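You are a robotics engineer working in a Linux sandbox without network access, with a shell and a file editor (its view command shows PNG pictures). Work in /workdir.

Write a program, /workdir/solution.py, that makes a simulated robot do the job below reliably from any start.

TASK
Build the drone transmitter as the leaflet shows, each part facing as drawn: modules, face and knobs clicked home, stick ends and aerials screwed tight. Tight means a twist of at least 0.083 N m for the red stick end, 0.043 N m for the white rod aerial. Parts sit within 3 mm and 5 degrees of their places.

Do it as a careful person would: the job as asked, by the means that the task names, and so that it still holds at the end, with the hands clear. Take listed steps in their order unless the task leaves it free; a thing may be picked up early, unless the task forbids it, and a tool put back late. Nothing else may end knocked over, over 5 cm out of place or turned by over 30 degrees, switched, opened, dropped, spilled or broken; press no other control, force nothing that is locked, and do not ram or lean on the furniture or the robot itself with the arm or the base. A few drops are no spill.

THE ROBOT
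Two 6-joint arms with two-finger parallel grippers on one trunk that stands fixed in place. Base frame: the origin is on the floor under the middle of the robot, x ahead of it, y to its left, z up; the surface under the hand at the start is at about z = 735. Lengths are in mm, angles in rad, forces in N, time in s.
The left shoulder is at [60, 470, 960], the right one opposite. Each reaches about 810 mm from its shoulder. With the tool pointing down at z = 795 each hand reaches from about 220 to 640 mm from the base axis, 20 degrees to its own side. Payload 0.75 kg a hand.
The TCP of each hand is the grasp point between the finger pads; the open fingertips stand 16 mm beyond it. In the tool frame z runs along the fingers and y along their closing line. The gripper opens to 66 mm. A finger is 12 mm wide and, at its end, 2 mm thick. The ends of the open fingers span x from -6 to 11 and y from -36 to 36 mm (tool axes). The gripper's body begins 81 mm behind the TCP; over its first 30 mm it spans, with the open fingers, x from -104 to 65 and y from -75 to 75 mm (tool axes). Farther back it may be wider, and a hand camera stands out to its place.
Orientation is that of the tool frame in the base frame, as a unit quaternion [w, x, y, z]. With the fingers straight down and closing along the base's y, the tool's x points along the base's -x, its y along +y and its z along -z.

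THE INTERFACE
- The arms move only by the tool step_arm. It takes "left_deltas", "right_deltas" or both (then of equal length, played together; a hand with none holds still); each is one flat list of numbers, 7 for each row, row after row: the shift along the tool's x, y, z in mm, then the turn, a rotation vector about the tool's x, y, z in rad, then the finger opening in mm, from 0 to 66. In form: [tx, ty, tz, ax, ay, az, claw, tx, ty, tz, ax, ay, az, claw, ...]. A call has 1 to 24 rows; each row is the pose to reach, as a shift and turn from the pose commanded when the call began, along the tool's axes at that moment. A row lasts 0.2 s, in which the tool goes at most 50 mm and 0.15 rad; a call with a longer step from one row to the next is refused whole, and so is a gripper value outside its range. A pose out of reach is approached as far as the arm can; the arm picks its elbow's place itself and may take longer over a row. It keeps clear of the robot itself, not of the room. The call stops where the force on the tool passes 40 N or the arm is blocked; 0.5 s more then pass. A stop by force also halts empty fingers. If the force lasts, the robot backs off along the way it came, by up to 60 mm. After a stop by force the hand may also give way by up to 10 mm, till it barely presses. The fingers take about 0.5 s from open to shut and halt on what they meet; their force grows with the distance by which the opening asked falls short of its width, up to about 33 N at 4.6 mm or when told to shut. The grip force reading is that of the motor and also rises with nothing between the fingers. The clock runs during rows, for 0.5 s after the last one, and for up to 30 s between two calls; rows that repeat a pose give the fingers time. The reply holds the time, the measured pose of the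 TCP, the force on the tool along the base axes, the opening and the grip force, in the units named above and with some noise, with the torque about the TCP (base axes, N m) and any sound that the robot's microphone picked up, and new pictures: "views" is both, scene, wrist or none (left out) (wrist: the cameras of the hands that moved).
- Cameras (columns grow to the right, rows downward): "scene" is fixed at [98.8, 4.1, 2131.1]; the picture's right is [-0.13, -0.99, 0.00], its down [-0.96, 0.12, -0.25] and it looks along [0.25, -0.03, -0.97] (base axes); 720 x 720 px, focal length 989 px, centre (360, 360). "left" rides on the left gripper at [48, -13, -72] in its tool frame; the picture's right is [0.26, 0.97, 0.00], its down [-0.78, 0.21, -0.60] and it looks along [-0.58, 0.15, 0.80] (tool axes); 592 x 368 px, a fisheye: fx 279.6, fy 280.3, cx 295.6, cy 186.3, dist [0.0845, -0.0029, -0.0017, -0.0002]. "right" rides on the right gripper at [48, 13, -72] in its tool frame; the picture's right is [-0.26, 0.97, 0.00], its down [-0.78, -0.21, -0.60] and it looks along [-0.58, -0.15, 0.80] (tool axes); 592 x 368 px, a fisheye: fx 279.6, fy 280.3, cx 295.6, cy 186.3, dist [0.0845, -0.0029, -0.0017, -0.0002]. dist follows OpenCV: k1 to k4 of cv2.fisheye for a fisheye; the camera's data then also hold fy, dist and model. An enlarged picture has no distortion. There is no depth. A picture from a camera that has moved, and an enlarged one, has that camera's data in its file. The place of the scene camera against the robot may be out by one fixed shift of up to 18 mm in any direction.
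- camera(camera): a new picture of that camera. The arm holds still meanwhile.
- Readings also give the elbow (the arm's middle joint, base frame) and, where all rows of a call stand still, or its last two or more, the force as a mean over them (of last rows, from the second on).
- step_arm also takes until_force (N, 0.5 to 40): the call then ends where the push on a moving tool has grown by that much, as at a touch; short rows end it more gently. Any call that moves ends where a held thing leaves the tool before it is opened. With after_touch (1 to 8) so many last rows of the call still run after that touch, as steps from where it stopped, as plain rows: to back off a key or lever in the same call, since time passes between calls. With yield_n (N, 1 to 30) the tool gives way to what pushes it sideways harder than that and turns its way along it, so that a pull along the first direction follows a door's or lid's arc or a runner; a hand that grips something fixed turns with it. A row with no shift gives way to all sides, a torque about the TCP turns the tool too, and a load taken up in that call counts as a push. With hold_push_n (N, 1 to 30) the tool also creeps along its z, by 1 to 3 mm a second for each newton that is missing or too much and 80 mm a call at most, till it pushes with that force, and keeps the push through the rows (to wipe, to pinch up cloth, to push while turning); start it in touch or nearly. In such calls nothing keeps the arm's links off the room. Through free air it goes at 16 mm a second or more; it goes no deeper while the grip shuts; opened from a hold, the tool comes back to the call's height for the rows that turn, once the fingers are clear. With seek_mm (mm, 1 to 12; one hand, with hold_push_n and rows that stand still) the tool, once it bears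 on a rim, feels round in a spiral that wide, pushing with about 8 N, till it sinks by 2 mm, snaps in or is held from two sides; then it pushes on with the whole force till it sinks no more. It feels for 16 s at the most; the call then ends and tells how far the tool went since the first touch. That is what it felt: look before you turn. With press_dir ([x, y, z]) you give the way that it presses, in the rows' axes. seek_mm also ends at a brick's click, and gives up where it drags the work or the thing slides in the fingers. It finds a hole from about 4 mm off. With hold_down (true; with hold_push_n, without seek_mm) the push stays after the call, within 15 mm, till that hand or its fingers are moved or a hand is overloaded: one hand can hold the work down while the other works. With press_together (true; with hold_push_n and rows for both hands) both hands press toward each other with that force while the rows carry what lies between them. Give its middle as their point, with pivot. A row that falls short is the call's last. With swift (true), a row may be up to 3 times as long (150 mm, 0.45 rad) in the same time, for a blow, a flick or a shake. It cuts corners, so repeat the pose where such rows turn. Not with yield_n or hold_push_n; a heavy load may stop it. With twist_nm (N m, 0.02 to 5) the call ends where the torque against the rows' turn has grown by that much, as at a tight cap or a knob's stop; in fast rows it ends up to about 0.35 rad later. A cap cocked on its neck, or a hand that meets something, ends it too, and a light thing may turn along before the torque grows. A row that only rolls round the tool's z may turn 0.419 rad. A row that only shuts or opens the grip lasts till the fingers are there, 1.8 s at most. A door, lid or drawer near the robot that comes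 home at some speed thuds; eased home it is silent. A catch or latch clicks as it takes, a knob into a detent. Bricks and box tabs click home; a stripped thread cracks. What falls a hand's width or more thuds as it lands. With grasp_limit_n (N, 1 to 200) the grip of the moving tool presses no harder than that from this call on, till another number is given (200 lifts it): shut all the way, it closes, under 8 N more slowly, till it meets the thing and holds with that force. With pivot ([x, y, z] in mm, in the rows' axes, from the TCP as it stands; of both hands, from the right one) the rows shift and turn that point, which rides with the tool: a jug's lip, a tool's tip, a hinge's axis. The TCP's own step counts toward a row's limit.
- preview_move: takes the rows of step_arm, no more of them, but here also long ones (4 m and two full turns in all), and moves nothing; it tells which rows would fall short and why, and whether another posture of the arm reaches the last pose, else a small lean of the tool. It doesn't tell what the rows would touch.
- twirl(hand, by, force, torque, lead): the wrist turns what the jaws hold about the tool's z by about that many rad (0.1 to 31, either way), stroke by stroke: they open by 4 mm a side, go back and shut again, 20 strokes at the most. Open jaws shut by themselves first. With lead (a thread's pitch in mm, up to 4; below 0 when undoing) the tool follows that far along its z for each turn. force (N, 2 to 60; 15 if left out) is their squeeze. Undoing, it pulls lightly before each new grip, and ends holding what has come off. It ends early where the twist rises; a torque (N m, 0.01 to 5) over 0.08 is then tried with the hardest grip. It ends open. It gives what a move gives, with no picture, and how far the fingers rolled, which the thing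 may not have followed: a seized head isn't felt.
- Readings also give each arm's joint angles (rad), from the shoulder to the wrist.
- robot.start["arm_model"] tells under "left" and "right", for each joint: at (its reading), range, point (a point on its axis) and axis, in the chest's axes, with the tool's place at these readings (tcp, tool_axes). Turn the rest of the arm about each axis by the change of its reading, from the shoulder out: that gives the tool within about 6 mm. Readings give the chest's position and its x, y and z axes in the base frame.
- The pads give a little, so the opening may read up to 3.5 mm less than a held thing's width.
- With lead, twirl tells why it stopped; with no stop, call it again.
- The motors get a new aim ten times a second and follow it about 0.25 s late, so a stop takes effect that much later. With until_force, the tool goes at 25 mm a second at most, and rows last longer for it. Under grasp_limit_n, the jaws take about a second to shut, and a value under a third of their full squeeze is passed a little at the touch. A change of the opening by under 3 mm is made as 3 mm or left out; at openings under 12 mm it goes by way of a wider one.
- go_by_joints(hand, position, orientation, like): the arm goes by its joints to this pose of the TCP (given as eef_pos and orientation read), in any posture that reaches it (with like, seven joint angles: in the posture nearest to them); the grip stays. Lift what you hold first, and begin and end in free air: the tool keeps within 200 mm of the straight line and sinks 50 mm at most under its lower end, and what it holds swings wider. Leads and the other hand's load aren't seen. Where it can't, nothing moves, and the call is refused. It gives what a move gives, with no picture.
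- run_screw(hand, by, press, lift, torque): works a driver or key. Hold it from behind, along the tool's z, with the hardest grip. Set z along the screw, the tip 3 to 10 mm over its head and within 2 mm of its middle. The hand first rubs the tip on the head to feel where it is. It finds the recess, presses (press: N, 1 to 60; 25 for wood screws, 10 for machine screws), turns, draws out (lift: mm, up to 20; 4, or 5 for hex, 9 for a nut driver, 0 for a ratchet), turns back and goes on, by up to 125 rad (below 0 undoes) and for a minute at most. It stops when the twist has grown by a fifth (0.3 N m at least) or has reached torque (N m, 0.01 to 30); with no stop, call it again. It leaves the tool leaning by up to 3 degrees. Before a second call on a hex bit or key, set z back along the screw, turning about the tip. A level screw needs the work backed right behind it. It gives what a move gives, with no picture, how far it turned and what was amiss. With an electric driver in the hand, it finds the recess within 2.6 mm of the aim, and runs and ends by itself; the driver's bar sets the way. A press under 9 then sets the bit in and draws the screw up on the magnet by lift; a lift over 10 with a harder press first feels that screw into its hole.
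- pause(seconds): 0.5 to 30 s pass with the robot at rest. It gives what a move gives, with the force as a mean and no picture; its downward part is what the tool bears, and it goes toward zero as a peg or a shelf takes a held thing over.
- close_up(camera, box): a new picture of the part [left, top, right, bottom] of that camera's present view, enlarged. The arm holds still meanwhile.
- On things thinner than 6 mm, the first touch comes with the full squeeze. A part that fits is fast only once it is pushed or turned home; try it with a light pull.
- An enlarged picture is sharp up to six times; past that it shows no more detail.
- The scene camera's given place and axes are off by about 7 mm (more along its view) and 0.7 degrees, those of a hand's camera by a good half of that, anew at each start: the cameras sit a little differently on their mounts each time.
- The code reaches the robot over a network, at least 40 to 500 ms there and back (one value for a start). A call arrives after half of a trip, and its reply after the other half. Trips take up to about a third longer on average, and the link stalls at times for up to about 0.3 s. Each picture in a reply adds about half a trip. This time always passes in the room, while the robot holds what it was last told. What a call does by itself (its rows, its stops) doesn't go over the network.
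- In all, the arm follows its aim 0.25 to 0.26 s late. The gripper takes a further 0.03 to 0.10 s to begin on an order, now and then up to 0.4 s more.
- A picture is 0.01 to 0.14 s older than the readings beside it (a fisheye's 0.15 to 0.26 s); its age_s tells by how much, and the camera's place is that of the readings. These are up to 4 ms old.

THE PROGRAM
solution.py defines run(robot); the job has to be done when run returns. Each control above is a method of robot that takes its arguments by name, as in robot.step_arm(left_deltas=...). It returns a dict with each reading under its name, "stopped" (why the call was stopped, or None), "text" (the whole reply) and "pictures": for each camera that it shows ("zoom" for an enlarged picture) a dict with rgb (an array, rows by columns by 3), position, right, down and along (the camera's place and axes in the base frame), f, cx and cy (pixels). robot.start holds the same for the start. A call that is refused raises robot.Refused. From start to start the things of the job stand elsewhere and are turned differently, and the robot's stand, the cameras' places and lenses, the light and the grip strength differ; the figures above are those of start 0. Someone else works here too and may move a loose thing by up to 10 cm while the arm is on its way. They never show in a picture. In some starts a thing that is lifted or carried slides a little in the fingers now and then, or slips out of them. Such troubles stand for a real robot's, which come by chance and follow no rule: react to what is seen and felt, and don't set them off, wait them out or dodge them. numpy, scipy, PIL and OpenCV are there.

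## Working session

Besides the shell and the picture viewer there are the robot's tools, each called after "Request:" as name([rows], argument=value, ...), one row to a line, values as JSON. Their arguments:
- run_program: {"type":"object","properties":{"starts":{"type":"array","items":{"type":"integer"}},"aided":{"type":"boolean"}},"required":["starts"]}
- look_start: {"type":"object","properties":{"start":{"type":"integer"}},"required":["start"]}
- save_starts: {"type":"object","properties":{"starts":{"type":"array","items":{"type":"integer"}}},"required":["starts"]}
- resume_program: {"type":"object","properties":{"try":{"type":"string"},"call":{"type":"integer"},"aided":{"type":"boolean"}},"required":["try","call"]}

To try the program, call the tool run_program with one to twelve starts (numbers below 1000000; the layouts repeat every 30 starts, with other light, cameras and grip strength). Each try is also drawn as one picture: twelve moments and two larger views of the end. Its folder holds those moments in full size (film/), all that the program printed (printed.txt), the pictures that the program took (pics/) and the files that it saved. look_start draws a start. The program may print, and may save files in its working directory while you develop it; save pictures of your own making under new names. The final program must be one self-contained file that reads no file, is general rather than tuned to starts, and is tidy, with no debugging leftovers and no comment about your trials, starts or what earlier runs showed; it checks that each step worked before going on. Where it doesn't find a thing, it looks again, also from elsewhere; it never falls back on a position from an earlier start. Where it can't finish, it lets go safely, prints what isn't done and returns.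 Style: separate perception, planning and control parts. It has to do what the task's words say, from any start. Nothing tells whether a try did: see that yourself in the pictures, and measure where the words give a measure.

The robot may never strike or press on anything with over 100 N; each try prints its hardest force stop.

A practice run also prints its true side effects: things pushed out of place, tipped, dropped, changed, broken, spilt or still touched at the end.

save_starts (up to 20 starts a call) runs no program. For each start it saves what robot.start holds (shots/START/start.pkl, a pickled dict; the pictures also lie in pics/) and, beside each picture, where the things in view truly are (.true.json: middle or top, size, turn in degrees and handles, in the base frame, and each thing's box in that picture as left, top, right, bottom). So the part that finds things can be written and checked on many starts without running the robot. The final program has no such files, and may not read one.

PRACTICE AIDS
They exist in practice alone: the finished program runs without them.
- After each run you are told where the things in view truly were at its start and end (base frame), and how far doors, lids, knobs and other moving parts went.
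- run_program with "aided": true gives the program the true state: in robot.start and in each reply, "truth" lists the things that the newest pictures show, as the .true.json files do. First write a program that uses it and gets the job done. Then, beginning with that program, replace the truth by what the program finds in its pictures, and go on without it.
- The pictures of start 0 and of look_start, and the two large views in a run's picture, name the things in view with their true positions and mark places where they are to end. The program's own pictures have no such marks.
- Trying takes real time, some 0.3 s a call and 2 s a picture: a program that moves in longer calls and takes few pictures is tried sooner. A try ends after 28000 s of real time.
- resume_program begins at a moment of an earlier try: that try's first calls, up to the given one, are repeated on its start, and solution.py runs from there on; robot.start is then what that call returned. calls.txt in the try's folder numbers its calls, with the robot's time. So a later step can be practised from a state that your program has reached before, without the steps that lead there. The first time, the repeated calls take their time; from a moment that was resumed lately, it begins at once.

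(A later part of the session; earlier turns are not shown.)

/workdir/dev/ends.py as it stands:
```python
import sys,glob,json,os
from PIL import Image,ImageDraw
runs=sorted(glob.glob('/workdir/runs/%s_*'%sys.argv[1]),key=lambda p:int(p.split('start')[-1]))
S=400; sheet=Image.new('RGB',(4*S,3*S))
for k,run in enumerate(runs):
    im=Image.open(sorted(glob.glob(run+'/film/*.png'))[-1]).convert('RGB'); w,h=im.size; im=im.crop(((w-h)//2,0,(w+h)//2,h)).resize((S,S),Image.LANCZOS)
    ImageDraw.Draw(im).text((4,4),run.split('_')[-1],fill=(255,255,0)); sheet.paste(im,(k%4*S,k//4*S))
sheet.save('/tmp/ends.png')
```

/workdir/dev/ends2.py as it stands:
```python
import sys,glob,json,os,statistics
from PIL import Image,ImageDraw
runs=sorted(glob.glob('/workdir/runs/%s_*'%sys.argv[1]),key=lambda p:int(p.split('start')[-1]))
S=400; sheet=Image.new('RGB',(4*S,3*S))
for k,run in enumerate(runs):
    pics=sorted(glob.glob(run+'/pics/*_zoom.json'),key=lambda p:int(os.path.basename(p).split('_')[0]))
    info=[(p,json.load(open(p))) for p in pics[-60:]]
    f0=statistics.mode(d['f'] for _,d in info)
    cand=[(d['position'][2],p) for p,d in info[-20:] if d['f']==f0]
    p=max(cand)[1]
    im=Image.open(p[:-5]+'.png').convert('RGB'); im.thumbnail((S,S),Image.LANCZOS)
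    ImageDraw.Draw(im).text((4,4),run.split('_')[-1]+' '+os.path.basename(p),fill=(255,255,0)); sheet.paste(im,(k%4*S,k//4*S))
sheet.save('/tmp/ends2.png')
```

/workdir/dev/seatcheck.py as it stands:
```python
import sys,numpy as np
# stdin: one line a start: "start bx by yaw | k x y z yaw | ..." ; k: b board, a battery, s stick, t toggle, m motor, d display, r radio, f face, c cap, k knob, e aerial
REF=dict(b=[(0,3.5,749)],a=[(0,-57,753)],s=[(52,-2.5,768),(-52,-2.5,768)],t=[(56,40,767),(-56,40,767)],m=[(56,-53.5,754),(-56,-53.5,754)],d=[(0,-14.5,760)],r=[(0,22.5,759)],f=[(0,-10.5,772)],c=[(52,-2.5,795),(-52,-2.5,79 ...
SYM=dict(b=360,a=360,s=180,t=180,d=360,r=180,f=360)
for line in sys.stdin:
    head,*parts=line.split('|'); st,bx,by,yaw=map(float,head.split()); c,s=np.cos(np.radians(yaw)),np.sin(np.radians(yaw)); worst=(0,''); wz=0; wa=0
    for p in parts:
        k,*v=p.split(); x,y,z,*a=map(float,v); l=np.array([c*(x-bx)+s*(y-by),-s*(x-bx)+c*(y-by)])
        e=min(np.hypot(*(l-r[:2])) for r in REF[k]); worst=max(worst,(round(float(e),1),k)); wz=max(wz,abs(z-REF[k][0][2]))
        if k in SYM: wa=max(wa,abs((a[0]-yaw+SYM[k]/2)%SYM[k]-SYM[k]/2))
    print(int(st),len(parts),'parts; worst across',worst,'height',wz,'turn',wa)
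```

View /tmp/ends2.png

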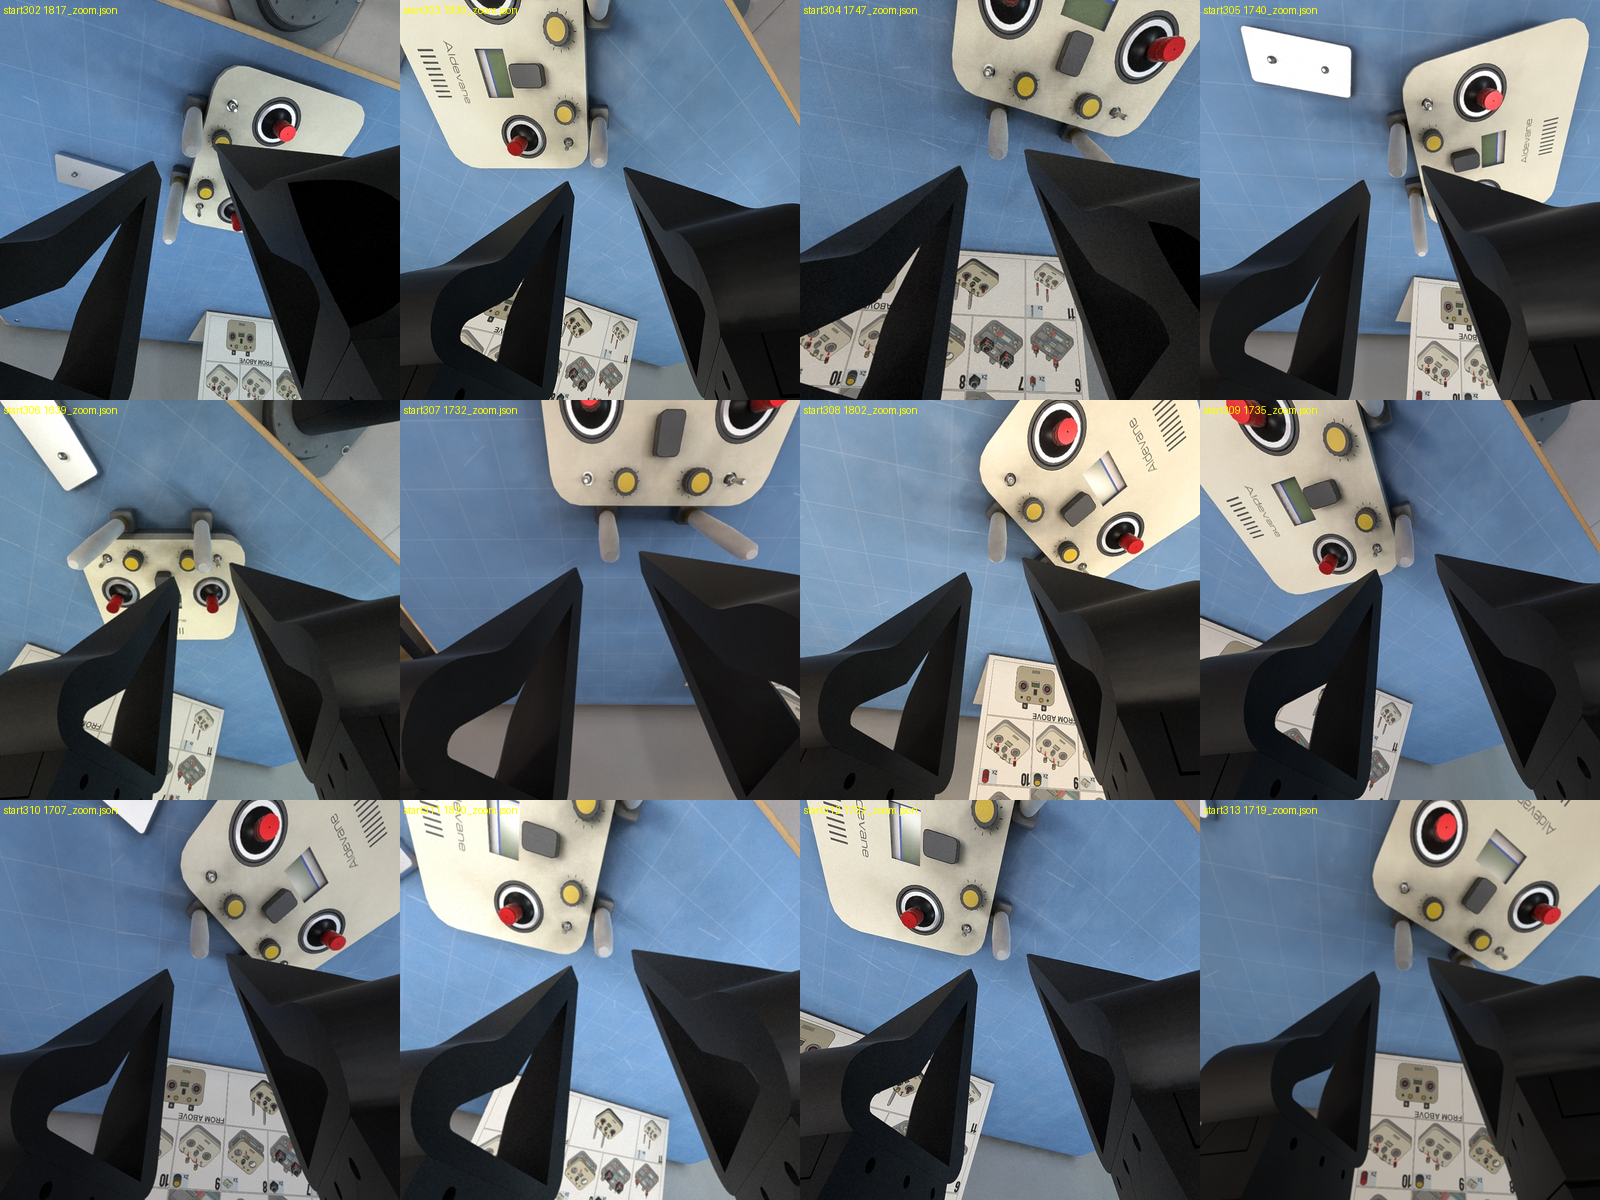

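Request:
run_program(starts=[314,315,316,317,318,319,900020,700014,400003,600000,800007,314159])

```text
start 314: the program ran to its end; ended at 2492 s after 1564 calls; force stops 0; side effects: none; picture: runs/060_start314/film.png
truly, at the start (base frame, mm): grey transmitter base middle [479.0, -85.0, 749.0], turned -108.0 degrees; green transmitter board middle [378.0, 205.0, 743.0], turned -86.0 degrees; teal transmitter battery middle [690.0, 206.0, 747.0], turned -34.0 degrees; control stick unit middle [389.0, 308.0, 762.0], turned -20.0 degrees; orange toggle switch unit middle [371.0, 90.0, 761.0], turned -179.0 degrees; silver vibration motor middle [322.0, 116.0, 748.0], turned -82.0 degrees; control stick unit middle [637.0, -111.0, 762.0], turned -113.0 degrees; orange toggle switch unit middle [672.0, 147.0, 761.0], turned -54.0 degrees; silver vibration motor middle [374.0, -370.0, 748.0], turned -119.0 degrees; blue display module middle [529.0, 206.0, 744.0], turned -90.0 degrees; silver radio module middle [451.0, 232.0, 744.0], turned -64.0 degrees; cream transmitter face middle [590.0, -450.0, 751.0], turned 136.0 degrees; red stick end middle [342.0, -37.0, 741.0], turned 81.0 degrees; yellow-topped knob middle [391.0, -308.0, 742.0], turned 157.0 degrees; white rod aerial middle [361.0, -496.0, 793.0], turned -107.0 degrees; red stick end middle [343.0, -155.0, 741.0], turned 104.0 degrees
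truly, at the end (base frame, mm): grey transmitter base middle [385.0, -189.0, 749.0], turned -117.0 degrees; green transmitter board middle [388.0, -191.0, 749.0], turned -118.0 degrees; teal transmitter battery middle [334.0, -163.0, 753.0], turned -117.0 degrees; control stick unit middle [359.0, -234.0, 768.0], turned -118.0 degrees; orange toggle switch unit middle [447.0, -158.0, 767.0], turned 62.0 degrees; silver vibration motor middle [312.0, -215.0, 754.0], turned -16.0 degrees; control stick unit middle [407.0, -142.0, 768.0], turned 62.0 degrees; orange toggle switch unit middle [395.0, -258.0, 767.0], turned 63.0 degrees; silver vibration motor middle [363.0, -115.0, 754.0], turned -72.0 degrees; blue display module middle [372.0, -183.0, 760.0], turned -118.0 degrees; silver radio module middle [405.0, -200.0, 759.0], turned -118.0 degrees; cream transmitter face middle [375.0, -184.0, 772.0], turned -117.0 degrees; red stick end middle [359.0, -234.0, 795.0], turned 114.0 degrees; yellow-topped knob middle [434.0, -184.0, 782.0], turned 145.0 degrees; white rod aerial middle [429.0, -257.0, 803.0], turned -43.0 degrees; red stick end middle [407.0, -142.0, 795.0], turned 174.0 degrees
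The transmitter is built.

start 315: the program ran to its end; ended at 2880 s after 1785 calls; force stops 0; side effects: none; picture: runs/060_start315/film.png
truly, at the start (base frame, mm): grey transmitter base middle [463.0, 49.0, 749.0], turned -86.0 degrees; green transmitter board middle [293.0, -17.0, 743.0], turned -39.0 degrees; teal transmitter battery middle [314.0, 166.0, 747.0], turned -169.0 degrees; control stick unit middle [443.0, 225.0, 762.0], turned -31.0 degrees; orange toggle switch unit middle [545.0, 362.0, 761.0], turned 15.0 degrees; silver vibration motor middle [306.0, 428.0, 748.0], turned -64.0 degrees; control stick unit middle [526.0, 209.0, 762.0], turned 14.0 degrees; orange toggle switch unit middle [298.0, 95.0, 761.0], turned 151.0 degrees; silver vibration motor middle [301.0, 388.0, 748.0], turned 171.0 degrees; blue display module middle [338.0, 312.0, 744.0], turned -44.0 degrees; silver radio module middle [585.0, 267.0, 744.0], turned 161.0 degrees; cream transmitter face middle [481.0, -163.0, 751.0], turned 7.0 degrees; red stick end middle [284.0, -147.0, 741.0], turned -107.0 degrees; yellow-topped knob middle [267.0, -270.0, 742.0], turned -164.0 degrees; white rod aerial middle [406.0, -282.0, 793.0], turned -86.0 degrees; red stick end middle [618.0, -48.0, 741.0], turned -11.0 degrees
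truly, at the end (base frame, mm): grey transmitter base middle [318.0, -139.0, 749.0], turned -88.0 degrees; green transmitter board middle [322.0, -139.0, 749.0], turned -88.0 degrees; teal transmitter battery middle [261.0, -141.0, 753.0], turned -88.0 degrees; control stick unit middle [313.0, -87.0, 768.0], turned -88.0 degrees; orange toggle switch unit middle [360.0, -193.0, 767.0], turned 92.0 degrees; silver vibration motor middle [267.0, -197.0, 754.0], turned -108.0 degrees; control stick unit middle [318.0, -191.0, 768.0], turned 92.0 degrees; orange toggle switch unit middle [356.0, -81.0, 767.0], turned 92.0 degrees; silver vibration motor middle [262.0, -85.0, 754.0], turned 141.0 degrees; blue display module middle [304.0, -139.0, 760.0], turned -88.0 degrees; silver radio module middle [341.0, -138.0, 759.0], turned 92.0 degrees; cream transmitter face middle [307.0, -139.0, 772.0], turned -87.0 degrees; red stick end middle [313.0, -87.0, 795.0], turned -34.0 degrees; yellow-topped knob middle [358.0, -110.0, 782.0], turned -157.0 degrees; white rod aerial middle [390.0, -176.0, 803.0], turned -74.0 degrees; red stick end middle [318.0, -191.0, 795.0], turned 175.0 degrees
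Setback: the face is not where it was.
The transmitter is built.

start 316: the program ran to its end; ended at 2277 s after 1727 calls; force stops 0; side effects: none; picture: runs/060_start316/film.png
truly, at the start (base frame, mm): grey transmitter base middle [360.0, -46.0, 749.0], turned 13.0 degrees; green transmitter board middle [274.0, 328.0, 743.0], turned -174.0 degrees; teal transmitter battery middle [521.0, -63.0, 747.0], turned 59.0 degrees; control stick unit middle [491.0, 240.0, 762.0], turned 171.0 degrees; orange toggle switch unit middle [416.0, 223.0, 761.0], turned -89.0 degrees; silver vibration motor middle [411.0, 264.0, 748.0], turned 175.0 degrees; control stick unit middle [514.0, 37.0, 762.0], turned 43.0 degrees; orange toggle switch unit middle [480.0, 461.0, 761.0], turned 110.0 degrees; silver vibration motor middle [353.0, 412.0, 748.0], turned -124.0 degrees; blue display module middle [607.0, 316.0, 744.0], turned -22.0 degrees; silver radio module middle [354.0, 234.0, 744.0], turned 37.0 degrees; cream transmitter face middle [563.0, -213.0, 751.0], turned -89.0 degrees; red stick end middle [406.0, -235.0, 741.0], turned -113.0 degrees; yellow-topped knob middle [533.0, -412.0, 742.0], turned 3.0 degrees; white rod aerial middle [284.0, -299.0, 793.0], turned -104.0 degrees; red stick end middle [361.0, 150.0, 741.0], turned 105.0 degrees
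truly, at the end (base frame, mm): grey transmitter base middle [316.0, -123.0, 749.0], turned 1.0 degrees; green transmitter board middle [316.0, -119.0, 749.0], turned 1.0 degrees; teal transmitter battery middle [317.0, -180.0, 753.0], turned 1.0 degrees; control stick unit middle [368.0, -125.0, 768.0], turned -180.0 degrees; orange toggle switch unit middle [260.0, -83.0, 767.0], turned -179.0 degrees; silver vibration motor middle [261.0, -177.0, 754.0], turned 96.0 degrees; control stick unit middle [264.0, -127.0, 768.0], turned 0.0 degrees; orange toggle switch unit middle [372.0, -82.0, 767.0], turned 1.0 degrees; silver vibration motor middle [373.0, -176.0, 754.0], turned -139.0 degrees; blue display module middle [317.0, -137.0, 760.0], turned 1.0 degrees; silver radio module middle [316.0, -100.0, 759.0], turned 1.0 degrees; cream transmitter face middle [316.0, -134.0, 772.0], turned 1.0 degrees; red stick end middle [264.0, -127.0, 795.0], turned 156.0 degrees; yellow-topped knob middle [343.0, -81.0, 782.0], turned 64.0 degrees; white rod aerial middle [355.0, -52.0, 803.0], turned -59.0 degrees; red stick end middle [368.0, -125.0, 795.0], turned -52.0 degrees
The transmitter is built.

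start 317: the program ran to its end; ended at 3056 s after 1765 calls; force stops 0; side effects: none; picture: runs/060_start317/film.png
truly, at the start (base frame, mm): grey transmitter base middle [554.0, -71.0, 749.0], turned 67.0 degrees; green transmitter board middle [655.0, 368.0, 743.0], turned 158.0 degrees; teal transmitter battery middle [667.0, 141.0, 747.0], turned 135.0 degrees; control stick unit middle [521.0, 170.0, 762.0], turned 130.0 degrees; orange toggle switch unit middle [466.0, 377.0, 761.0], turned 44.0 degrees; silver vibration motor middle [382.0, 111.0, 748.0], turned -48.0 degrees; control stick unit middle [345.0, 170.0, 762.0], turned -146.0 degrees; orange toggle switch unit middle [422.0, 159.0, 761.0], turned -26.0 degrees; silver vibration motor middle [552.0, 105.0, 748.0], turned -165.0 degrees; blue display module middle [305.0, 313.0, 744.0], turned 53.0 degrees; silver radio module middle [402.0, 55.0, 744.0], turned 169.0 degrees; cream transmitter face middle [562.0, -373.0, 751.0], turned -102.0 degrees; red stick end middle [293.0, -285.0, 741.0], turned 46.0 degrees; yellow-topped knob middle [344.0, -323.0, 742.0], turned 54.0 degrees; white rod aerial middle [419.0, -310.0, 793.0], turned -97.0 degrees; red stick end middle [292.0, -36.0, 741.0], turned 18.0 degrees
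truly, at the end (base frame, mm): grey transmitter base middle [386.0, -155.0, 749.0], turned 37.0 degrees; green transmitter board middle [384.0, -152.0, 749.0], turned 37.0 degrees; teal transmitter battery middle [421.0, -201.0, 753.0], turned 37.0 degrees; control stick unit middle [429.0, -126.0, 768.0], turned 37.0 degrees; orange toggle switch unit middle [407.0, -89.0, 767.0], turned 37.0 degrees; silver vibration motor middle [374.0, -231.0, 754.0], turned -144.0 degrees; control stick unit middle [346.0, -188.0, 768.0], turned -143.0 degrees; orange toggle switch unit middle [317.0, -156.0, 767.0], turned -143.0 degrees; silver vibration motor middle [463.0, -164.0, 754.0], turned -158.0 degrees; blue display module middle [395.0, -167.0, 760.0], turned 37.0 degrees; silver radio module middle [373.0, -137.0, 759.0], turned -143.0 degrees; cream transmitter face middle [392.0, -164.0, 772.0], turned 37.0 degrees; red stick end middle [346.0, -188.0, 795.0], turned 155.0 degrees; yellow-topped knob middle [339.0, -138.0, 782.0], turned 106.0 degrees; white rod aerial middle [375.0, -75.0, 803.0], turned -70.0 degrees; red stick end middle [429.0, -126.0, 795.0], turned 148.0 degrees
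The transmitter is built.

start 318: the program ran to its end; ended at 2334 s after 1676 calls; force stops 0; side effects: none; picture: runs/060_start318/film.png
truly, at the start (base frame, mm): grey transmitter base middle [587.0, -17.0, 749.0], turned 77.0 degrees; green transmitter board middle [601.0, 271.0, 743.0], turned 64.0 degrees; teal transmitter battery middle [352.0, 295.0, 747.0], turned 73.0 degrees; control stick unit middle [361.0, 96.0, 762.0], turned -13.0 degrees; orange toggle switch unit middle [447.0, 105.0, 761.0], turned 154.0 degrees; silver vibration motor middle [425.0, -61.0, 748.0], turned 160.0 degrees; control stick unit middle [428.0, 405.0, 762.0], turned 3.0 degrees; orange toggle switch unit middle [304.0, 113.0, 761.0], turned 7.0 degrees; silver vibration motor middle [288.0, -99.0, 748.0], turned -155.0 degrees; blue display module middle [512.0, 207.0, 744.0], turned -34.0 degrees; silver radio module middle [580.0, 143.0, 744.0], turned -74.0 degrees; cream transmitter face middle [579.0, -279.0, 751.0], turned -4.0 degrees; red stick end middle [325.0, -346.0, 741.0], turned 103.0 degrees; yellow-topped knob middle [453.0, -131.0, 742.0], turned 14.0 degrees; white rod aerial middle [423.0, -292.0, 793.0], turned -80.0 degrees; red stick end middle [347.0, 170.0, 741.0], turned 99.0 degrees
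truly, at the end (base frame, mm): grey transmitter base middle [386.0, -148.0, 749.0], turned 29.0 degrees; green transmitter board middle [384.0, -146.0, 749.0], turned 29.0 degrees; teal transmitter battery middle [414.0, -199.0, 753.0], turned 29.0 degrees; control stick unit middle [342.0, -176.0, 768.0], turned 29.0 degrees; orange toggle switch unit middle [415.0, -86.0, 767.0], turned 29.0 degrees; silver vibration motor middle [363.0, -223.0, 754.0], turned 138.0 degrees; control stick unit middle [432.0, -126.0, 768.0], turned 29.0 degrees; orange toggle switch unit middle [318.0, -141.0, 767.0], turned 29.0 degrees; silver vibration motor middle [461.0, -168.0, 754.0], turned -124.0 degrees; blue display module middle [393.0, -161.0, 760.0], turned 29.0 degrees; silver radio module middle [375.0, -129.0, 759.0], turned 29.0 degrees; cream transmitter face middle [391.0, -158.0, 772.0], turned 29.0 degrees; red stick end middle [342.0, -176.0, 795.0], turned 143.0 degrees; yellow-topped knob middle [342.0, -125.0, 782.0], turned 90.0 degrees; white rod aerial middle [386.0, -67.0, 803.0], turned -61.0 degrees; red stick end middle [432.0, -126.0, 795.0], turned 62.0 degrees
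Setback: the knob is not where it was.
The transmitter is built.

start 319: the program ran to its end; ended at 2300 s after 1765 calls; force stops 0; side effects: none; picture: runs/060_start319/film.png
truly, at the start (base frame, mm): grey transmitter base middle [478.0, -85.0, 749.0], turned -87.0 degrees; green transmitter board middle [403.0, 116.0, 743.0], turned -112.0 degrees; teal transmitter battery middle [392.0, 277.0, 747.0], turned 30.0 degrees; control stick unit middle [650.0, 296.0, 762.0], turned -70.0 degrees; orange toggle switch unit middle [466.0, 245.0, 761.0], turned 75.0 degrees; silver vibration motor middle [580.0, 265.0, 748.0], turned -154.0 degrees; control stick unit middle [620.0, 68.0, 762.0], turned -69.0 degrees; orange toggle switch unit middle [529.0, 218.0, 761.0], turned -103.0 degrees; silver vibration motor middle [294.0, -34.0, 748.0], turned 27.0 degrees; blue display module middle [606.0, -74.0, 744.0], turned -121.0 degrees; silver radio module middle [409.0, 334.0, 744.0], turned 22.0 degrees; cream transmitter face middle [593.0, -310.0, 751.0], turned -114.0 degrees; red stick end middle [406.0, -208.0, 741.0], turned -150.0 degrees; yellow-topped knob middle [330.0, -177.0, 742.0], turned -77.0 degrees; white rod aerial middle [438.0, -349.0, 793.0], turned -97.0 degrees; red stick end middle [614.0, -171.0, 741.0], turned -102.0 degrees
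truly, at the end (base frame, mm): grey transmitter base middle [371.0, -182.0, 749.0], turned -94.0 degrees; green transmitter board middle [375.0, -182.0, 749.0], turned -93.0 degrees; teal transmitter battery middle [314.0, -178.0, 753.0], turned -94.0 degrees; control stick unit middle [366.0, -233.0, 768.0], turned 86.0 degrees; orange toggle switch unit middle [415.0, -128.0, 767.0], turned 87.0 degrees; silver vibration motor middle [314.0, -234.0, 754.0], turned 157.0 degrees; control stick unit middle [372.0, -130.0, 768.0], turned -94.0 degrees; orange toggle switch unit middle [408.0, -240.0, 767.0], turned -94.0 degrees; silver vibration motor middle [322.0, -123.0, 754.0], turned 23.0 degrees; blue display module middle [357.0, -181.0, 760.0], turned -93.0 degrees; silver radio module middle [394.0, -183.0, 759.0], turned 87.0 degrees; cream transmitter face middle [361.0, -181.0, 772.0], turned -93.0 degrees; red stick end middle [372.0, -130.0, 795.0], turned -27.0 degrees; yellow-topped knob middle [414.0, -157.0, 782.0], turned -21.0 degrees; white rod aerial middle [439.0, -226.0, 803.0], turned -93.0 degrees; red stick end middle [366.0, -233.0, 795.0], turned -43.0 degrees
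The transmitter is built.

start 900020: the program ran to its end; ended at 2748 s after 1854 calls; force stops 0; side effects: none; picture: runs/060_start900020/film.png
truly, at the start (base frame, mm): grey transmitter base middle [605.0, -37.0, 749.0], turned -101.0 degrees; green transmitter board middle [677.0, 189.0, 743.0], turned -108.0 degrees; teal transmitter battery middle [444.0, 154.0, 747.0], turned 54.0 degrees; control stick unit middle [588.0, 165.0, 762.0], turned -24.0 degrees; orange toggle switch unit middle [420.0, 241.0, 761.0], turned -150.0 degrees; silver vibration motor middle [491.0, 261.0, 748.0], turned 30.0 degrees; control stick unit middle [703.0, 320.0, 762.0], turned -41.0 degrees; orange toggle switch unit middle [482.0, 417.0, 761.0], turned -78.0 degrees; silver vibration motor middle [475.0, 349.0, 748.0], turned -18.0 degrees; blue display module middle [390.0, 38.0, 744.0], turned -173.0 degrees; silver radio module middle [580.0, 225.0, 744.0], turned 160.0 degrees; cream transmitter face middle [576.0, -323.0, 751.0], turned -76.0 degrees; red stick end middle [463.0, -117.0, 741.0], turned -165.0 degrees; yellow-topped knob middle [387.0, -349.0, 742.0], turned 87.0 degrees; white rod aerial middle [418.0, -241.0, 793.0], turned -122.0 degrees; red stick end middle [388.0, 121.0, 741.0], turned -71.0 degrees
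truly, at the end (base frame, mm): grey transmitter base middle [512.0, -365.0, 749.0], turned -119.0 degrees; green transmitter board middle [515.0, -367.0, 749.0], turned -118.0 degrees; teal transmitter battery middle [462.0, -338.0, 753.0], turned -118.0 degrees; control stick unit middle [535.0, -318.0, 768.0], turned -118.0 degrees; orange toggle switch unit middle [575.0, -335.0, 767.0], turned 61.0 degrees; silver vibration motor middle [492.0, -290.0, 754.0], turned 107.0 degrees; control stick unit middle [485.0, -410.0, 768.0], turned -119.0 degrees; orange toggle switch unit middle [521.0, -434.0, 767.0], turned -119.0 degrees; silver vibration motor middle [439.0, -388.0, 754.0], turned -61.0 degrees; blue display module middle [499.0, -358.0, 760.0], turned -118.0 degrees; silver radio module middle [532.0, -376.0, 759.0], turned 62.0 degrees; cream transmitter face middle [503.0, -360.0, 772.0], turned -118.0 degrees; red stick end middle [485.0, -410.0, 795.0], turned 69.0 degrees; yellow-topped knob middle [562.0, -361.0, 782.0], turned -152.0 degrees; white rod aerial middle [555.0, -434.0, 803.0], turned -150.0 degrees; red stick end middle [535.0, -318.0, 795.0], turned 172.0 degrees
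Setback: the board slipped.
The transmitter is built.

start 700014: the program ran to its end; ended at 2481 s after 1951 calls; force stops 0; side effects: none; picture: runs/060_start700014/film.png
truly, at the start (base frame, mm): grey transmitter base middle [514.0, 157.0, 749.0], turned -89.0 degrees; green transmitter board middle [673.0, 500.0, 743.0], turned 140.0 degrees; teal transmitter battery middle [435.0, 473.0, 747.0], turned -102.0 degrees; control stick unit middle [370.0, 588.0, 762.0], turned -178.0 degrees; orange toggle switch unit middle [533.0, 275.0, 761.0], turned -128.0 degrees; silver vibration motor middle [310.0, 395.0, 748.0], turned 94.0 degrees; control stick unit middle [529.0, 430.0, 762.0], turned -160.0 degrees; orange toggle switch unit middle [632.0, 240.0, 761.0], turned 105.0 degrees; silver vibration motor middle [632.0, 166.0, 748.0], turned 129.0 degrees; blue display module middle [376.0, 357.0, 744.0], turned 163.0 degrees; silver radio module middle [511.0, 510.0, 744.0], turned -173.0 degrees; cream transmitter face middle [603.0, -71.0, 751.0], turned 118.0 degrees; red stick end middle [464.0, -172.0, 741.0], turned 167.0 degrees; yellow-topped knob middle [381.0, -20.0, 742.0], turned 83.0 degrees; white rod aerial middle [306.0, -98.0, 793.0], turned -81.0 degrees; red stick end middle [368.0, 184.0, 741.0], turned -167.0 degrees
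truly, at the end (base frame, mm): grey transmitter base middle [436.0, -189.0, 749.0], turned -135.0 degrees; green transmitter board middle [438.0, -191.0, 749.0], turned -134.0 degrees; teal transmitter battery middle [395.0, -149.0, 753.0], turned -134.0 degrees; control stick unit middle [398.0, -224.0, 768.0], turned -135.0 degrees; orange toggle switch unit middle [504.0, -178.0, 767.0], turned -135.0 degrees; silver vibration motor middle [358.0, -191.0, 754.0], turned -114.0 degrees; control stick unit middle [470.0, -150.0, 768.0], turned -134.0 degrees; orange toggle switch unit middle [425.0, -258.0, 767.0], turned 46.0 degrees; blue display module middle [425.0, -179.0, 760.0], turned -134.0 degrees; silver radio module middle [452.0, -205.0, 759.0], turned -134.0 degrees; cream transmitter face middle [428.0, -182.0, 772.0], turned -134.0 degrees; red stick end middle [470.0, -150.0, 795.0], turned -7.0 degrees; yellow-topped knob middle [484.0, -199.0, 782.0], turned 97.0 degrees; white rod aerial middle [458.0, -267.0, 803.0], turned -105.0 degrees; red stick end middle [398.0, -224.0, 795.0], turned 88.0 degrees; yellow-topped knob middle [447.0, -237.0, 782.0], turned 33.0 degrees
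The transmitter is built.

start 400003: the program ran to its end; ended at 2240 s after 1626 calls; force stops 0; side effects: none; picture: runs/060_start400003/film.png
truly, at the start (base frame, mm): grey transmitter base middle [467.0, -116.0, 749.0], turned -94.0 degrees; green transmitter board middle [283.0, -139.0, 743.0], turned 67.0 degrees; teal transmitter battery middle [476.0, 206.0, 747.0], turned 36.0 degrees; control stick unit middle [415.0, 78.0, 762.0], turned -13.0 degrees; orange toggle switch unit middle [343.0, -13.0, 761.0], turned -5.0 degrees; silver vibration motor middle [548.0, 62.0, 748.0], turned -177.0 degrees; control stick unit middle [296.0, 93.0, 762.0], turned -172.0 degrees; orange toggle switch unit middle [303.0, -19.0, 761.0], turned 149.0 degrees; silver vibration motor middle [315.0, 193.0, 748.0], turned 152.0 degrees; blue display module middle [628.0, -55.0, 744.0], turned -162.0 degrees; silver radio module middle [477.0, 94.0, 744.0], turned 16.0 degrees; cream transmitter face middle [534.0, -374.0, 751.0], turned -179.0 degrees; red stick end middle [246.0, -69.0, 741.0], turned 105.0 degrees; yellow-topped knob middle [467.0, -254.0, 742.0], turned -31.0 degrees; white rod aerial middle [391.0, -453.0, 793.0], turned -95.0 degrees; red stick end middle [339.0, -231.0, 741.0], turned -106.0 degrees
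truly, at the end (base frame, mm): grey transmitter base middle [407.0, -205.0, 749.0], turned -114.0 degrees; green transmitter board middle [410.0, -206.0, 749.0], turned -114.0 degrees; teal transmitter battery middle [354.0, -181.0, 753.0], turned -114.0 degrees; control stick unit middle [383.0, -251.0, 768.0], turned 65.0 degrees; orange toggle switch unit middle [421.0, -273.0, 767.0], turned 66.0 degrees; silver vibration motor middle [335.0, -234.0, 754.0], turned 115.0 degrees; control stick unit middle [426.0, -156.0, 768.0], turned -114.0 degrees; orange toggle switch unit middle [467.0, -170.0, 767.0], turned 66.0 degrees; silver vibration motor middle [381.0, -132.0, 754.0], turned 115.0 degrees; blue display module middle [394.0, -199.0, 760.0], turned -114.0 degrees; silver radio module middle [427.0, -214.0, 759.0], turned -114.0 degrees; cream transmitter face middle [397.0, -200.0, 772.0], turned -114.0 degrees; red stick end middle [383.0, -251.0, 795.0], turned 133.0 degrees; yellow-topped knob middle [434.0, -246.0, 782.0], turned 20.0 degrees; white rod aerial middle [455.0, -270.0, 803.0], turned -54.0 degrees; red stick end middle [426.0, -156.0, 795.0], turned 9.0 degrees
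Setback: the board is not where it was.
The transmitter is built.

start 600000: the program ran to its end; ended at 2721 s after 1697 calls; force stops 0; side effects: none; picture: runs/060_start600000/film.png
truly, at the start (base frame, mm): grey transmitter base middle [562.0, -70.0, 749.0], turned -30.0 degrees; green transmitter board middle [471.0, 98.0, 743.0], turned -75.0 degrees; teal transmitter battery middle [395.0, -94.0, 747.0], turned 27.0 degrees; control stick unit middle [667.0, 308.0, 762.0], turned 34.0 degrees; orange toggle switch unit middle [545.0, 272.0, 761.0], turned -176.0 degrees; silver vibration motor middle [381.0, 133.0, 748.0], turned -171.0 degrees; control stick unit middle [631.0, 155.0, 762.0], turned -92.0 degrees; orange toggle switch unit middle [395.0, 46.0, 761.0], turned -90.0 degrees; silver vibration motor middle [325.0, -137.0, 748.0], turned -176.0 degrees; blue display module middle [386.0, 292.0, 744.0], turned 163.0 degrees; silver radio module middle [637.0, 239.0, 744.0], turned -5.0 degrees; cream transmitter face middle [690.0, -339.0, 751.0], turned 161.0 degrees; red stick end middle [371.0, -212.0, 741.0], turned 86.0 degrees; yellow-topped knob middle [488.0, -314.0, 742.0], turned -69.0 degrees; white rod aerial middle [366.0, -319.0, 793.0], turned -120.0 degrees; red stick end middle [388.0, -38.0, 741.0], turned -87.0 degrees
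truly, at the end (base frame, mm): grey transmitter base middle [479.0, -331.0, 749.0], turned -14.0 degrees; green transmitter board middle [479.0, -327.0, 749.0], turned -13.0 degrees; teal transmitter battery middle [465.0, -386.0, 753.0], turned -13.0 degrees; control stick unit middle [529.0, -345.0, 768.0], turned -13.0 degrees; orange toggle switch unit middle [543.0, -304.0, 767.0], turned 166.0 degrees; silver vibration motor middle [521.0, -395.0, 754.0], turned 163.0 degrees; control stick unit middle [428.0, -321.0, 768.0], turned -13.0 degrees; orange toggle switch unit middle [434.0, -278.0, 767.0], turned -13.0 degrees; silver vibration motor middle [412.0, -370.0, 754.0], turned -84.0 degrees; blue display module middle [475.0, -345.0, 760.0], turned -13.0 degrees; silver radio module middle [484.0, -309.0, 759.0], turned -13.0 degrees; cream transmitter face middle [476.0, -341.0, 772.0], turned -14.0 degrees; red stick end middle [428.0, -321.0, 795.0], turned 129.0 degrees; yellow-topped knob middle [515.0, -297.0, 782.0], turned -52.0 degrees; white rod aerial middle [534.0, -271.0, 803.0], turned -119.0 degrees; red stick end middle [529.0, -345.0, 795.0], turned 142.0 degrees
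Setback: the stick unit is not where it was.
The transmitter is built.

start 800007: the program ran to its end; ended at 2204 s after 1727 calls; force stops 0; side effects: none; picture: runs/060_start800007/film.png
truly, at the start (base frame, mm): grey transmitter base middle [469.0, -78.0, 749.0], turned 104.0 degrees; green transmitter board middle [423.0, 253.0, 743.0], turned 146.0 degrees; teal transmitter battery middle [565.0, 134.0, 747.0], turned 158.0 degrees; control stick unit middle [373.0, 136.0, 762.0], turned -8.0 degrees; orange toggle switch unit middle [460.0, 383.0, 761.0], turned -32.0 degrees; silver vibration motor middle [421.0, -260.0, 748.0], turned -20.0 degrees; control stick unit middle [316.0, 239.0, 762.0], turned 91.0 degrees; orange toggle switch unit middle [600.0, 341.0, 761.0], turned 142.0 degrees; silver vibration motor middle [472.0, 165.0, 748.0], turned 45.0 degrees; blue display module middle [593.0, 243.0, 744.0], turned 60.0 degrees; silver radio module middle [255.0, 84.0, 744.0], turned 14.0 degrees; cream transmitter face middle [565.0, -325.0, 751.0], turned -71.0 degrees; red stick end middle [315.0, -53.0, 741.0], turned -81.0 degrees; yellow-topped knob middle [339.0, -112.0, 742.0], turned -134.0 degrees; white rod aerial middle [352.0, -242.0, 793.0], turned -100.0 degrees; red stick end middle [243.0, -366.0, 741.0], turned -133.0 degrees
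truly, at the end (base frame, mm): grey transmitter base middle [300.0, -103.0, 749.0], turned 86.0 degrees; green transmitter board middle [296.0, -103.0, 749.0], turned 86.0 degrees; teal transmitter battery middle [357.0, -108.0, 753.0], turned 86.0 degrees; control stick unit middle [298.0, -155.0, 768.0], turned -95.0 degrees; orange toggle switch unit middle [255.0, -156.0, 767.0], turned -95.0 degrees; silver vibration motor middle [349.0, -164.0, 754.0], turned 126.0 degrees; control stick unit middle [306.0, -52.0, 768.0], turned 85.0 degrees; orange toggle switch unit middle [264.0, -44.0, 767.0], turned 85.0 degrees; silver vibration motor middle [358.0, -52.0, 754.0], turned -48.0 degrees; blue display module middle [314.0, -104.0, 760.0], turned 86.0 degrees; silver radio module middle [277.0, -102.0, 759.0], turned 86.0 degrees; cream transmitter face middle [310.0, -104.0, 772.0], turned 86.0 degrees; red stick end middle [298.0, -155.0, 795.0], turned 138.0 degrees; yellow-topped knob middle [256.0, -127.0, 782.0], turned -55.0 degrees; white rod aerial middle [233.0, -58.0, 803.0], turned -65.0 degrees; red stick end middle [306.0, -52.0, 795.0], turned 3.0 degrees
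Setback: the stick unit is not where it was.
The transmitter is built.

start 314159: the program ran to its end; ended at 2568 s after 1765 calls; force stops 0; side effects: none; picture: runs/060_start314159/film.png
truly, at the start (base frame, mm): grey transmitter base middle [502.0, -72.0, 749.0], turned 153.0 degrees; green transmitter board middle [364.0, 236.0, 743.0], turned -17.0 degrees; teal transmitter battery middle [522.0, 125.0, 747.0], turned 63.0 degrees; control stick unit middle [394.0, 120.0, 762.0], turned -146.0 degrees; orange toggle switch unit middle [469.0, 109.0, 761.0], turned -130.0 degrees; silver vibration motor middle [614.0, 126.0, 748.0], turned 139.0 degrees; control stick unit middle [447.0, 243.0, 762.0], turned 37.0 degrees; orange toggle switch unit middle [541.0, 284.0, 761.0], turned -175.0 degrees; silver vibration motor middle [343.0, -1.0, 748.0], turned -40.0 degrees; blue display module middle [614.0, 240.0, 744.0], turned 179.0 degrees; silver radio module middle [538.0, 190.0, 744.0], turned -20.0 degrees; cream transmitter face middle [542.0, -297.0, 751.0], turned -87.0 degrees; red stick end middle [465.0, -452.0, 741.0], turned 10.0 degrees; yellow-topped knob middle [423.0, -218.0, 742.0], turned 13.0 degrees; white rod aerial middle [389.0, -345.0, 793.0], turned -120.0 degrees; red stick end middle [342.0, -71.0, 741.0], turned -112.0 degrees
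truly, at the end (base frame, mm): grey transmitter base middle [375.0, -164.0, 749.0], turned 150.0 degrees; green transmitter board middle [373.0, -167.0, 749.0], turned 150.0 degrees; teal transmitter battery middle [404.0, -114.0, 753.0], turned 150.0 degrees; control stick unit middle [421.0, -187.0, 768.0], turned 150.0 degrees; orange toggle switch unit middle [404.0, -227.0, 767.0], turned 150.0 degrees; silver vibration motor middle [353.0, -89.0, 754.0], turned 64.0 degrees; control stick unit middle [331.0, -136.0, 768.0], turned 150.0 degrees; orange toggle switch unit middle [306.0, -171.0, 767.0], turned 150.0 degrees; silver vibration motor middle [450.0, -145.0, 754.0], turned -93.0 degrees; blue display module middle [382.0, -151.0, 760.0], turned 150.0 degrees; silver radio module middle [364.0, -183.0, 759.0], turned -30.0 degrees; cream transmitter face middle [380.0, -155.0, 772.0], turned 150.0 degrees; red stick end middle [331.0, -136.0, 795.0], turned 127.0 degrees; yellow-topped knob middle [331.0, -186.0, 782.0], turned 66.0 degrees; white rod aerial middle [305.0, -205.0, 803.0], turned -75.0 degrees; red stick end middle [421.0, -187.0, 795.0], turned 97.0 degrees
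The transmitter is built.
```

```bash
cd /workdir && md5sum solution.py /tmp/final_ctx15b.py runs/060_start314/solution.py && python3 dev/ends.py 060 && python3 dev/ends2.py 060 && for k in slipped "not where"; do echo "$k: $(grep -l "$k" runs/059_*/printed.txt runs/060_*/printed.txt | wc -l) tries"; done; cat runs/059_*/printed.txt runs/060_*/printed.txt | sort | uniq -c | sort -rn; python3 dev/seatcheck.py <<'EOF'
314 385 -189 -117|b 388 -191 749 -118|a 334 -163 753 -117|s 359 -234 768 -118|t 447 -158 767 62|m 312 -215 754|s 407 -142 768 62|t 395 -258 767 63|m 363 -115 754|d 372 -183 760 -118|r 405 -200 759 -118|f 375 -184 772 -117|c 359 -234 795|k 434 -184 782|e 429 -257 803|c 407 -142 795
315 318 -139 -88|b 322 -139 749 -88|a 261 -141 753 -88|s 313 -87 768 -88|t 360 -193 767 92|m 267 -197 754|s 318 -191 768 92|t 356 -81 767 92|m 262 -85 754|d 304 -139 760 -88|r 341 -138 759 92|f 307 -139 772 -87|c 313 -87 795|k 358 -110 782|e 390 -176 803|c 318 -191 795
316 316 -123 1|b 316 -119 749 1|a 317 -180 753 1|s 368 -125 768 -180|t 260 -83 767 -179|m 261 -177 754|s 264 -127 768 0|t 372 -82 767 1|m 373 -176 754|d 317 -137 760 1|r 316 -100 759 1|f 316 -134 772 1|c 264 -127 795|k 343 -81 782|e 355 -52 803|c 368 -125 795
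317 386 -155 37|b 384 -152 749 37|a 421 -201 753 37|s 429 -126 768 37|t 407 -89 767 37|m 374 -231 754|s 346 -188 768 -143|t 317 -156 767 -143|m 463 -164 754|d 395 -167 760 37|r 373 -137 759 -143|f 392 -164 772 37|c 346 -188 795|k 339 -138 782|e 375 -75 803|c 429 -126 795
318 386 -148 29|b 384 -146 749 29|a 414 -199 753 29|s 342 -176 768 29|t 415 -86 767 29|m 363 -223 754|s 432 -126 768 29|t 318 -141 767 29|m 461 -168 754|d 393 -161 760 29|r 375 -129 759 29|f 391 -158 772 29|c 342 -176 795|k 342 -125 782|e 386 -67 803|c 432 -126 795
319 371 -182 -94|b 375 -182 749 -93|a 314 -178 753 -94|s 366 -233 768 86|t 415 -128 767 87|m 314 -234 754|s 372 -130 768 -94|t 408 -240 767 -94|m 322 -123 754|d 357 -181 760 -93|r 394 -183 759 87|f 361 -181 772 -93|c 372 -130 795|k 414 -157 782|e 439 -226 803|c 366 -233 795
900020 512 -365 -119|b 515 -367 749 -118|a 462 -338 753 -118|s 535 -318 768 -118|t 575 -335 767 61|m 492 -290 754|s 485 -410 768 -119|t 521 -434 767 -119|m 439 -388 754|d 499 -358 760 -118|r 532 -376 759 62|f 503 -360 772 -118|c 485 -410 795|k 562 -361 782|e 555 -434 803|c 535 -318 795
700014 436 -189 -135|b 438 -191 749 -134|a 395 -149 753 -134|s 398 -224 768 -135|t 504 -178 767 -135|m 358 -191 754|s 470 -150 768 -134|t 425 -258 767 46|d 425 -179 760 -134|r 452 -205 759 -134|f 428 -182 772 -134|c 470 -150 795|k 484 -199 782|e 458 -267 803|c 398 -224 795|k 447 -237 782
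400003 407 -205 -114|b 410 -206 749 -114|a 354 -181 753 -114|s 383 -251 768 65|t 421 -273 767 66|m 335 -234 754|s 426 -156 768 -114|t 467 -170 767 66|m 381 -132 754|d 394 -199 760 -114|r 427 -214 759 -114|f 397 -200 772 -114|c 383 -251 795|k 434 -246 782|e 455 -270 803|c 426 -156 795
600000 479 -331 -14|b 479 -327 749 -13|a 465 -386 753 -13|s 529 -345 768 -13|t 543 -304 767 166|m 521 -395 754|s 428 -321 768 -13|t 434 -278 767 -13|m 412 -370 754|d 475 -345 760 -13|r 484 -309 759 -13|f 476 -341 772 -14|c 428 -321 795|k 515 -297 782|e 534 -271 803|c 529 -345 795
800007 300 -103 86|b 296 -103 749 86|a 357 -108 753 86|s 298 -155 768 -95|t 255 -156 767 -95|m 349 -164 754|s 306 -52 768 85|t 264 -44 767 85|m 358 -52 754|d 314 -104 760 86|r 277 -102 759 86|f 310 -104 772 86|c 298 -155 795|k 256 -127 782|e 233 -58 803|c 306 -52 795
314159 375 -164 150|b 373 -167 749 150|a 404 -114 753 150|s 421 -187 768 150|t 404 -227 767 150|m 353 -89 754|s 331 -136 768 150|t 306 -171 767 150|m 450 -145 754|d 382 -151 760 150|r 364 -183 759 -30|f 380 -155 772 150|c 331 -136 795|k 331 -186 782|e 305 -205 803|c 421 -187 795
EOF
```

```text
180e3d4f336c62320bc6da80b93d9f4b  solution.py
180e3d4f336c62320bc6da80b93d9f4b  /tmp/final_ctx15b.py
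180e3d4f336c62320bc6da80b93d9f4b  runs/060_start314/solution.py
slipped: 5 tries
not where: 10 tries
     24 The transmitter is built.
      2 Setback: the stick unit slipped.
      2 Setback: the stick unit is not where it was.
      2 Setback: the face is not where it was.
      2 Setback: the battery is not where it was.
      1 Setback: the stick end is not where it was.
      1 Setback: the radio module is not where it was.
      1 Setback: the knob is not where it was.
      1 Setback: the face slipped.
      1 Setback: the board slipped.
      1 Setback: the board is not where it was.
      1 Setback: the battery slipped.
314 15 parts; worst across (1.2, 't') height 0 turn 1.0
315 15 parts; worst across (0.8, 'k') height 0 turn 1.0
316 15 parts; worst across (1.2, 't') height 0 turn 1.0
317 15 parts; worst across (0.8, 't') height 0 turn 0
318 15 parts; worst across (1.2, 's') height 0 turn 0
319 15 parts; worst across (1.3, 's') height 0 turn 1.0
900020 15 parts; worst across (1.3, 't') height 0 turn 1.0
700014 15 parts; worst across (1.2, 't') height 0 turn 1.0
400003 15 parts; worst across (1.2, 'a') height 0 turn 1.0
600000 15 parts; worst across (1.7, 't') height 0 turn 1.0
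800007 15 parts; worst across (1.5, 'm') height 0 turn 1.0
314159 15 parts; worst across (0.9, 's') height 0 turn 0
```

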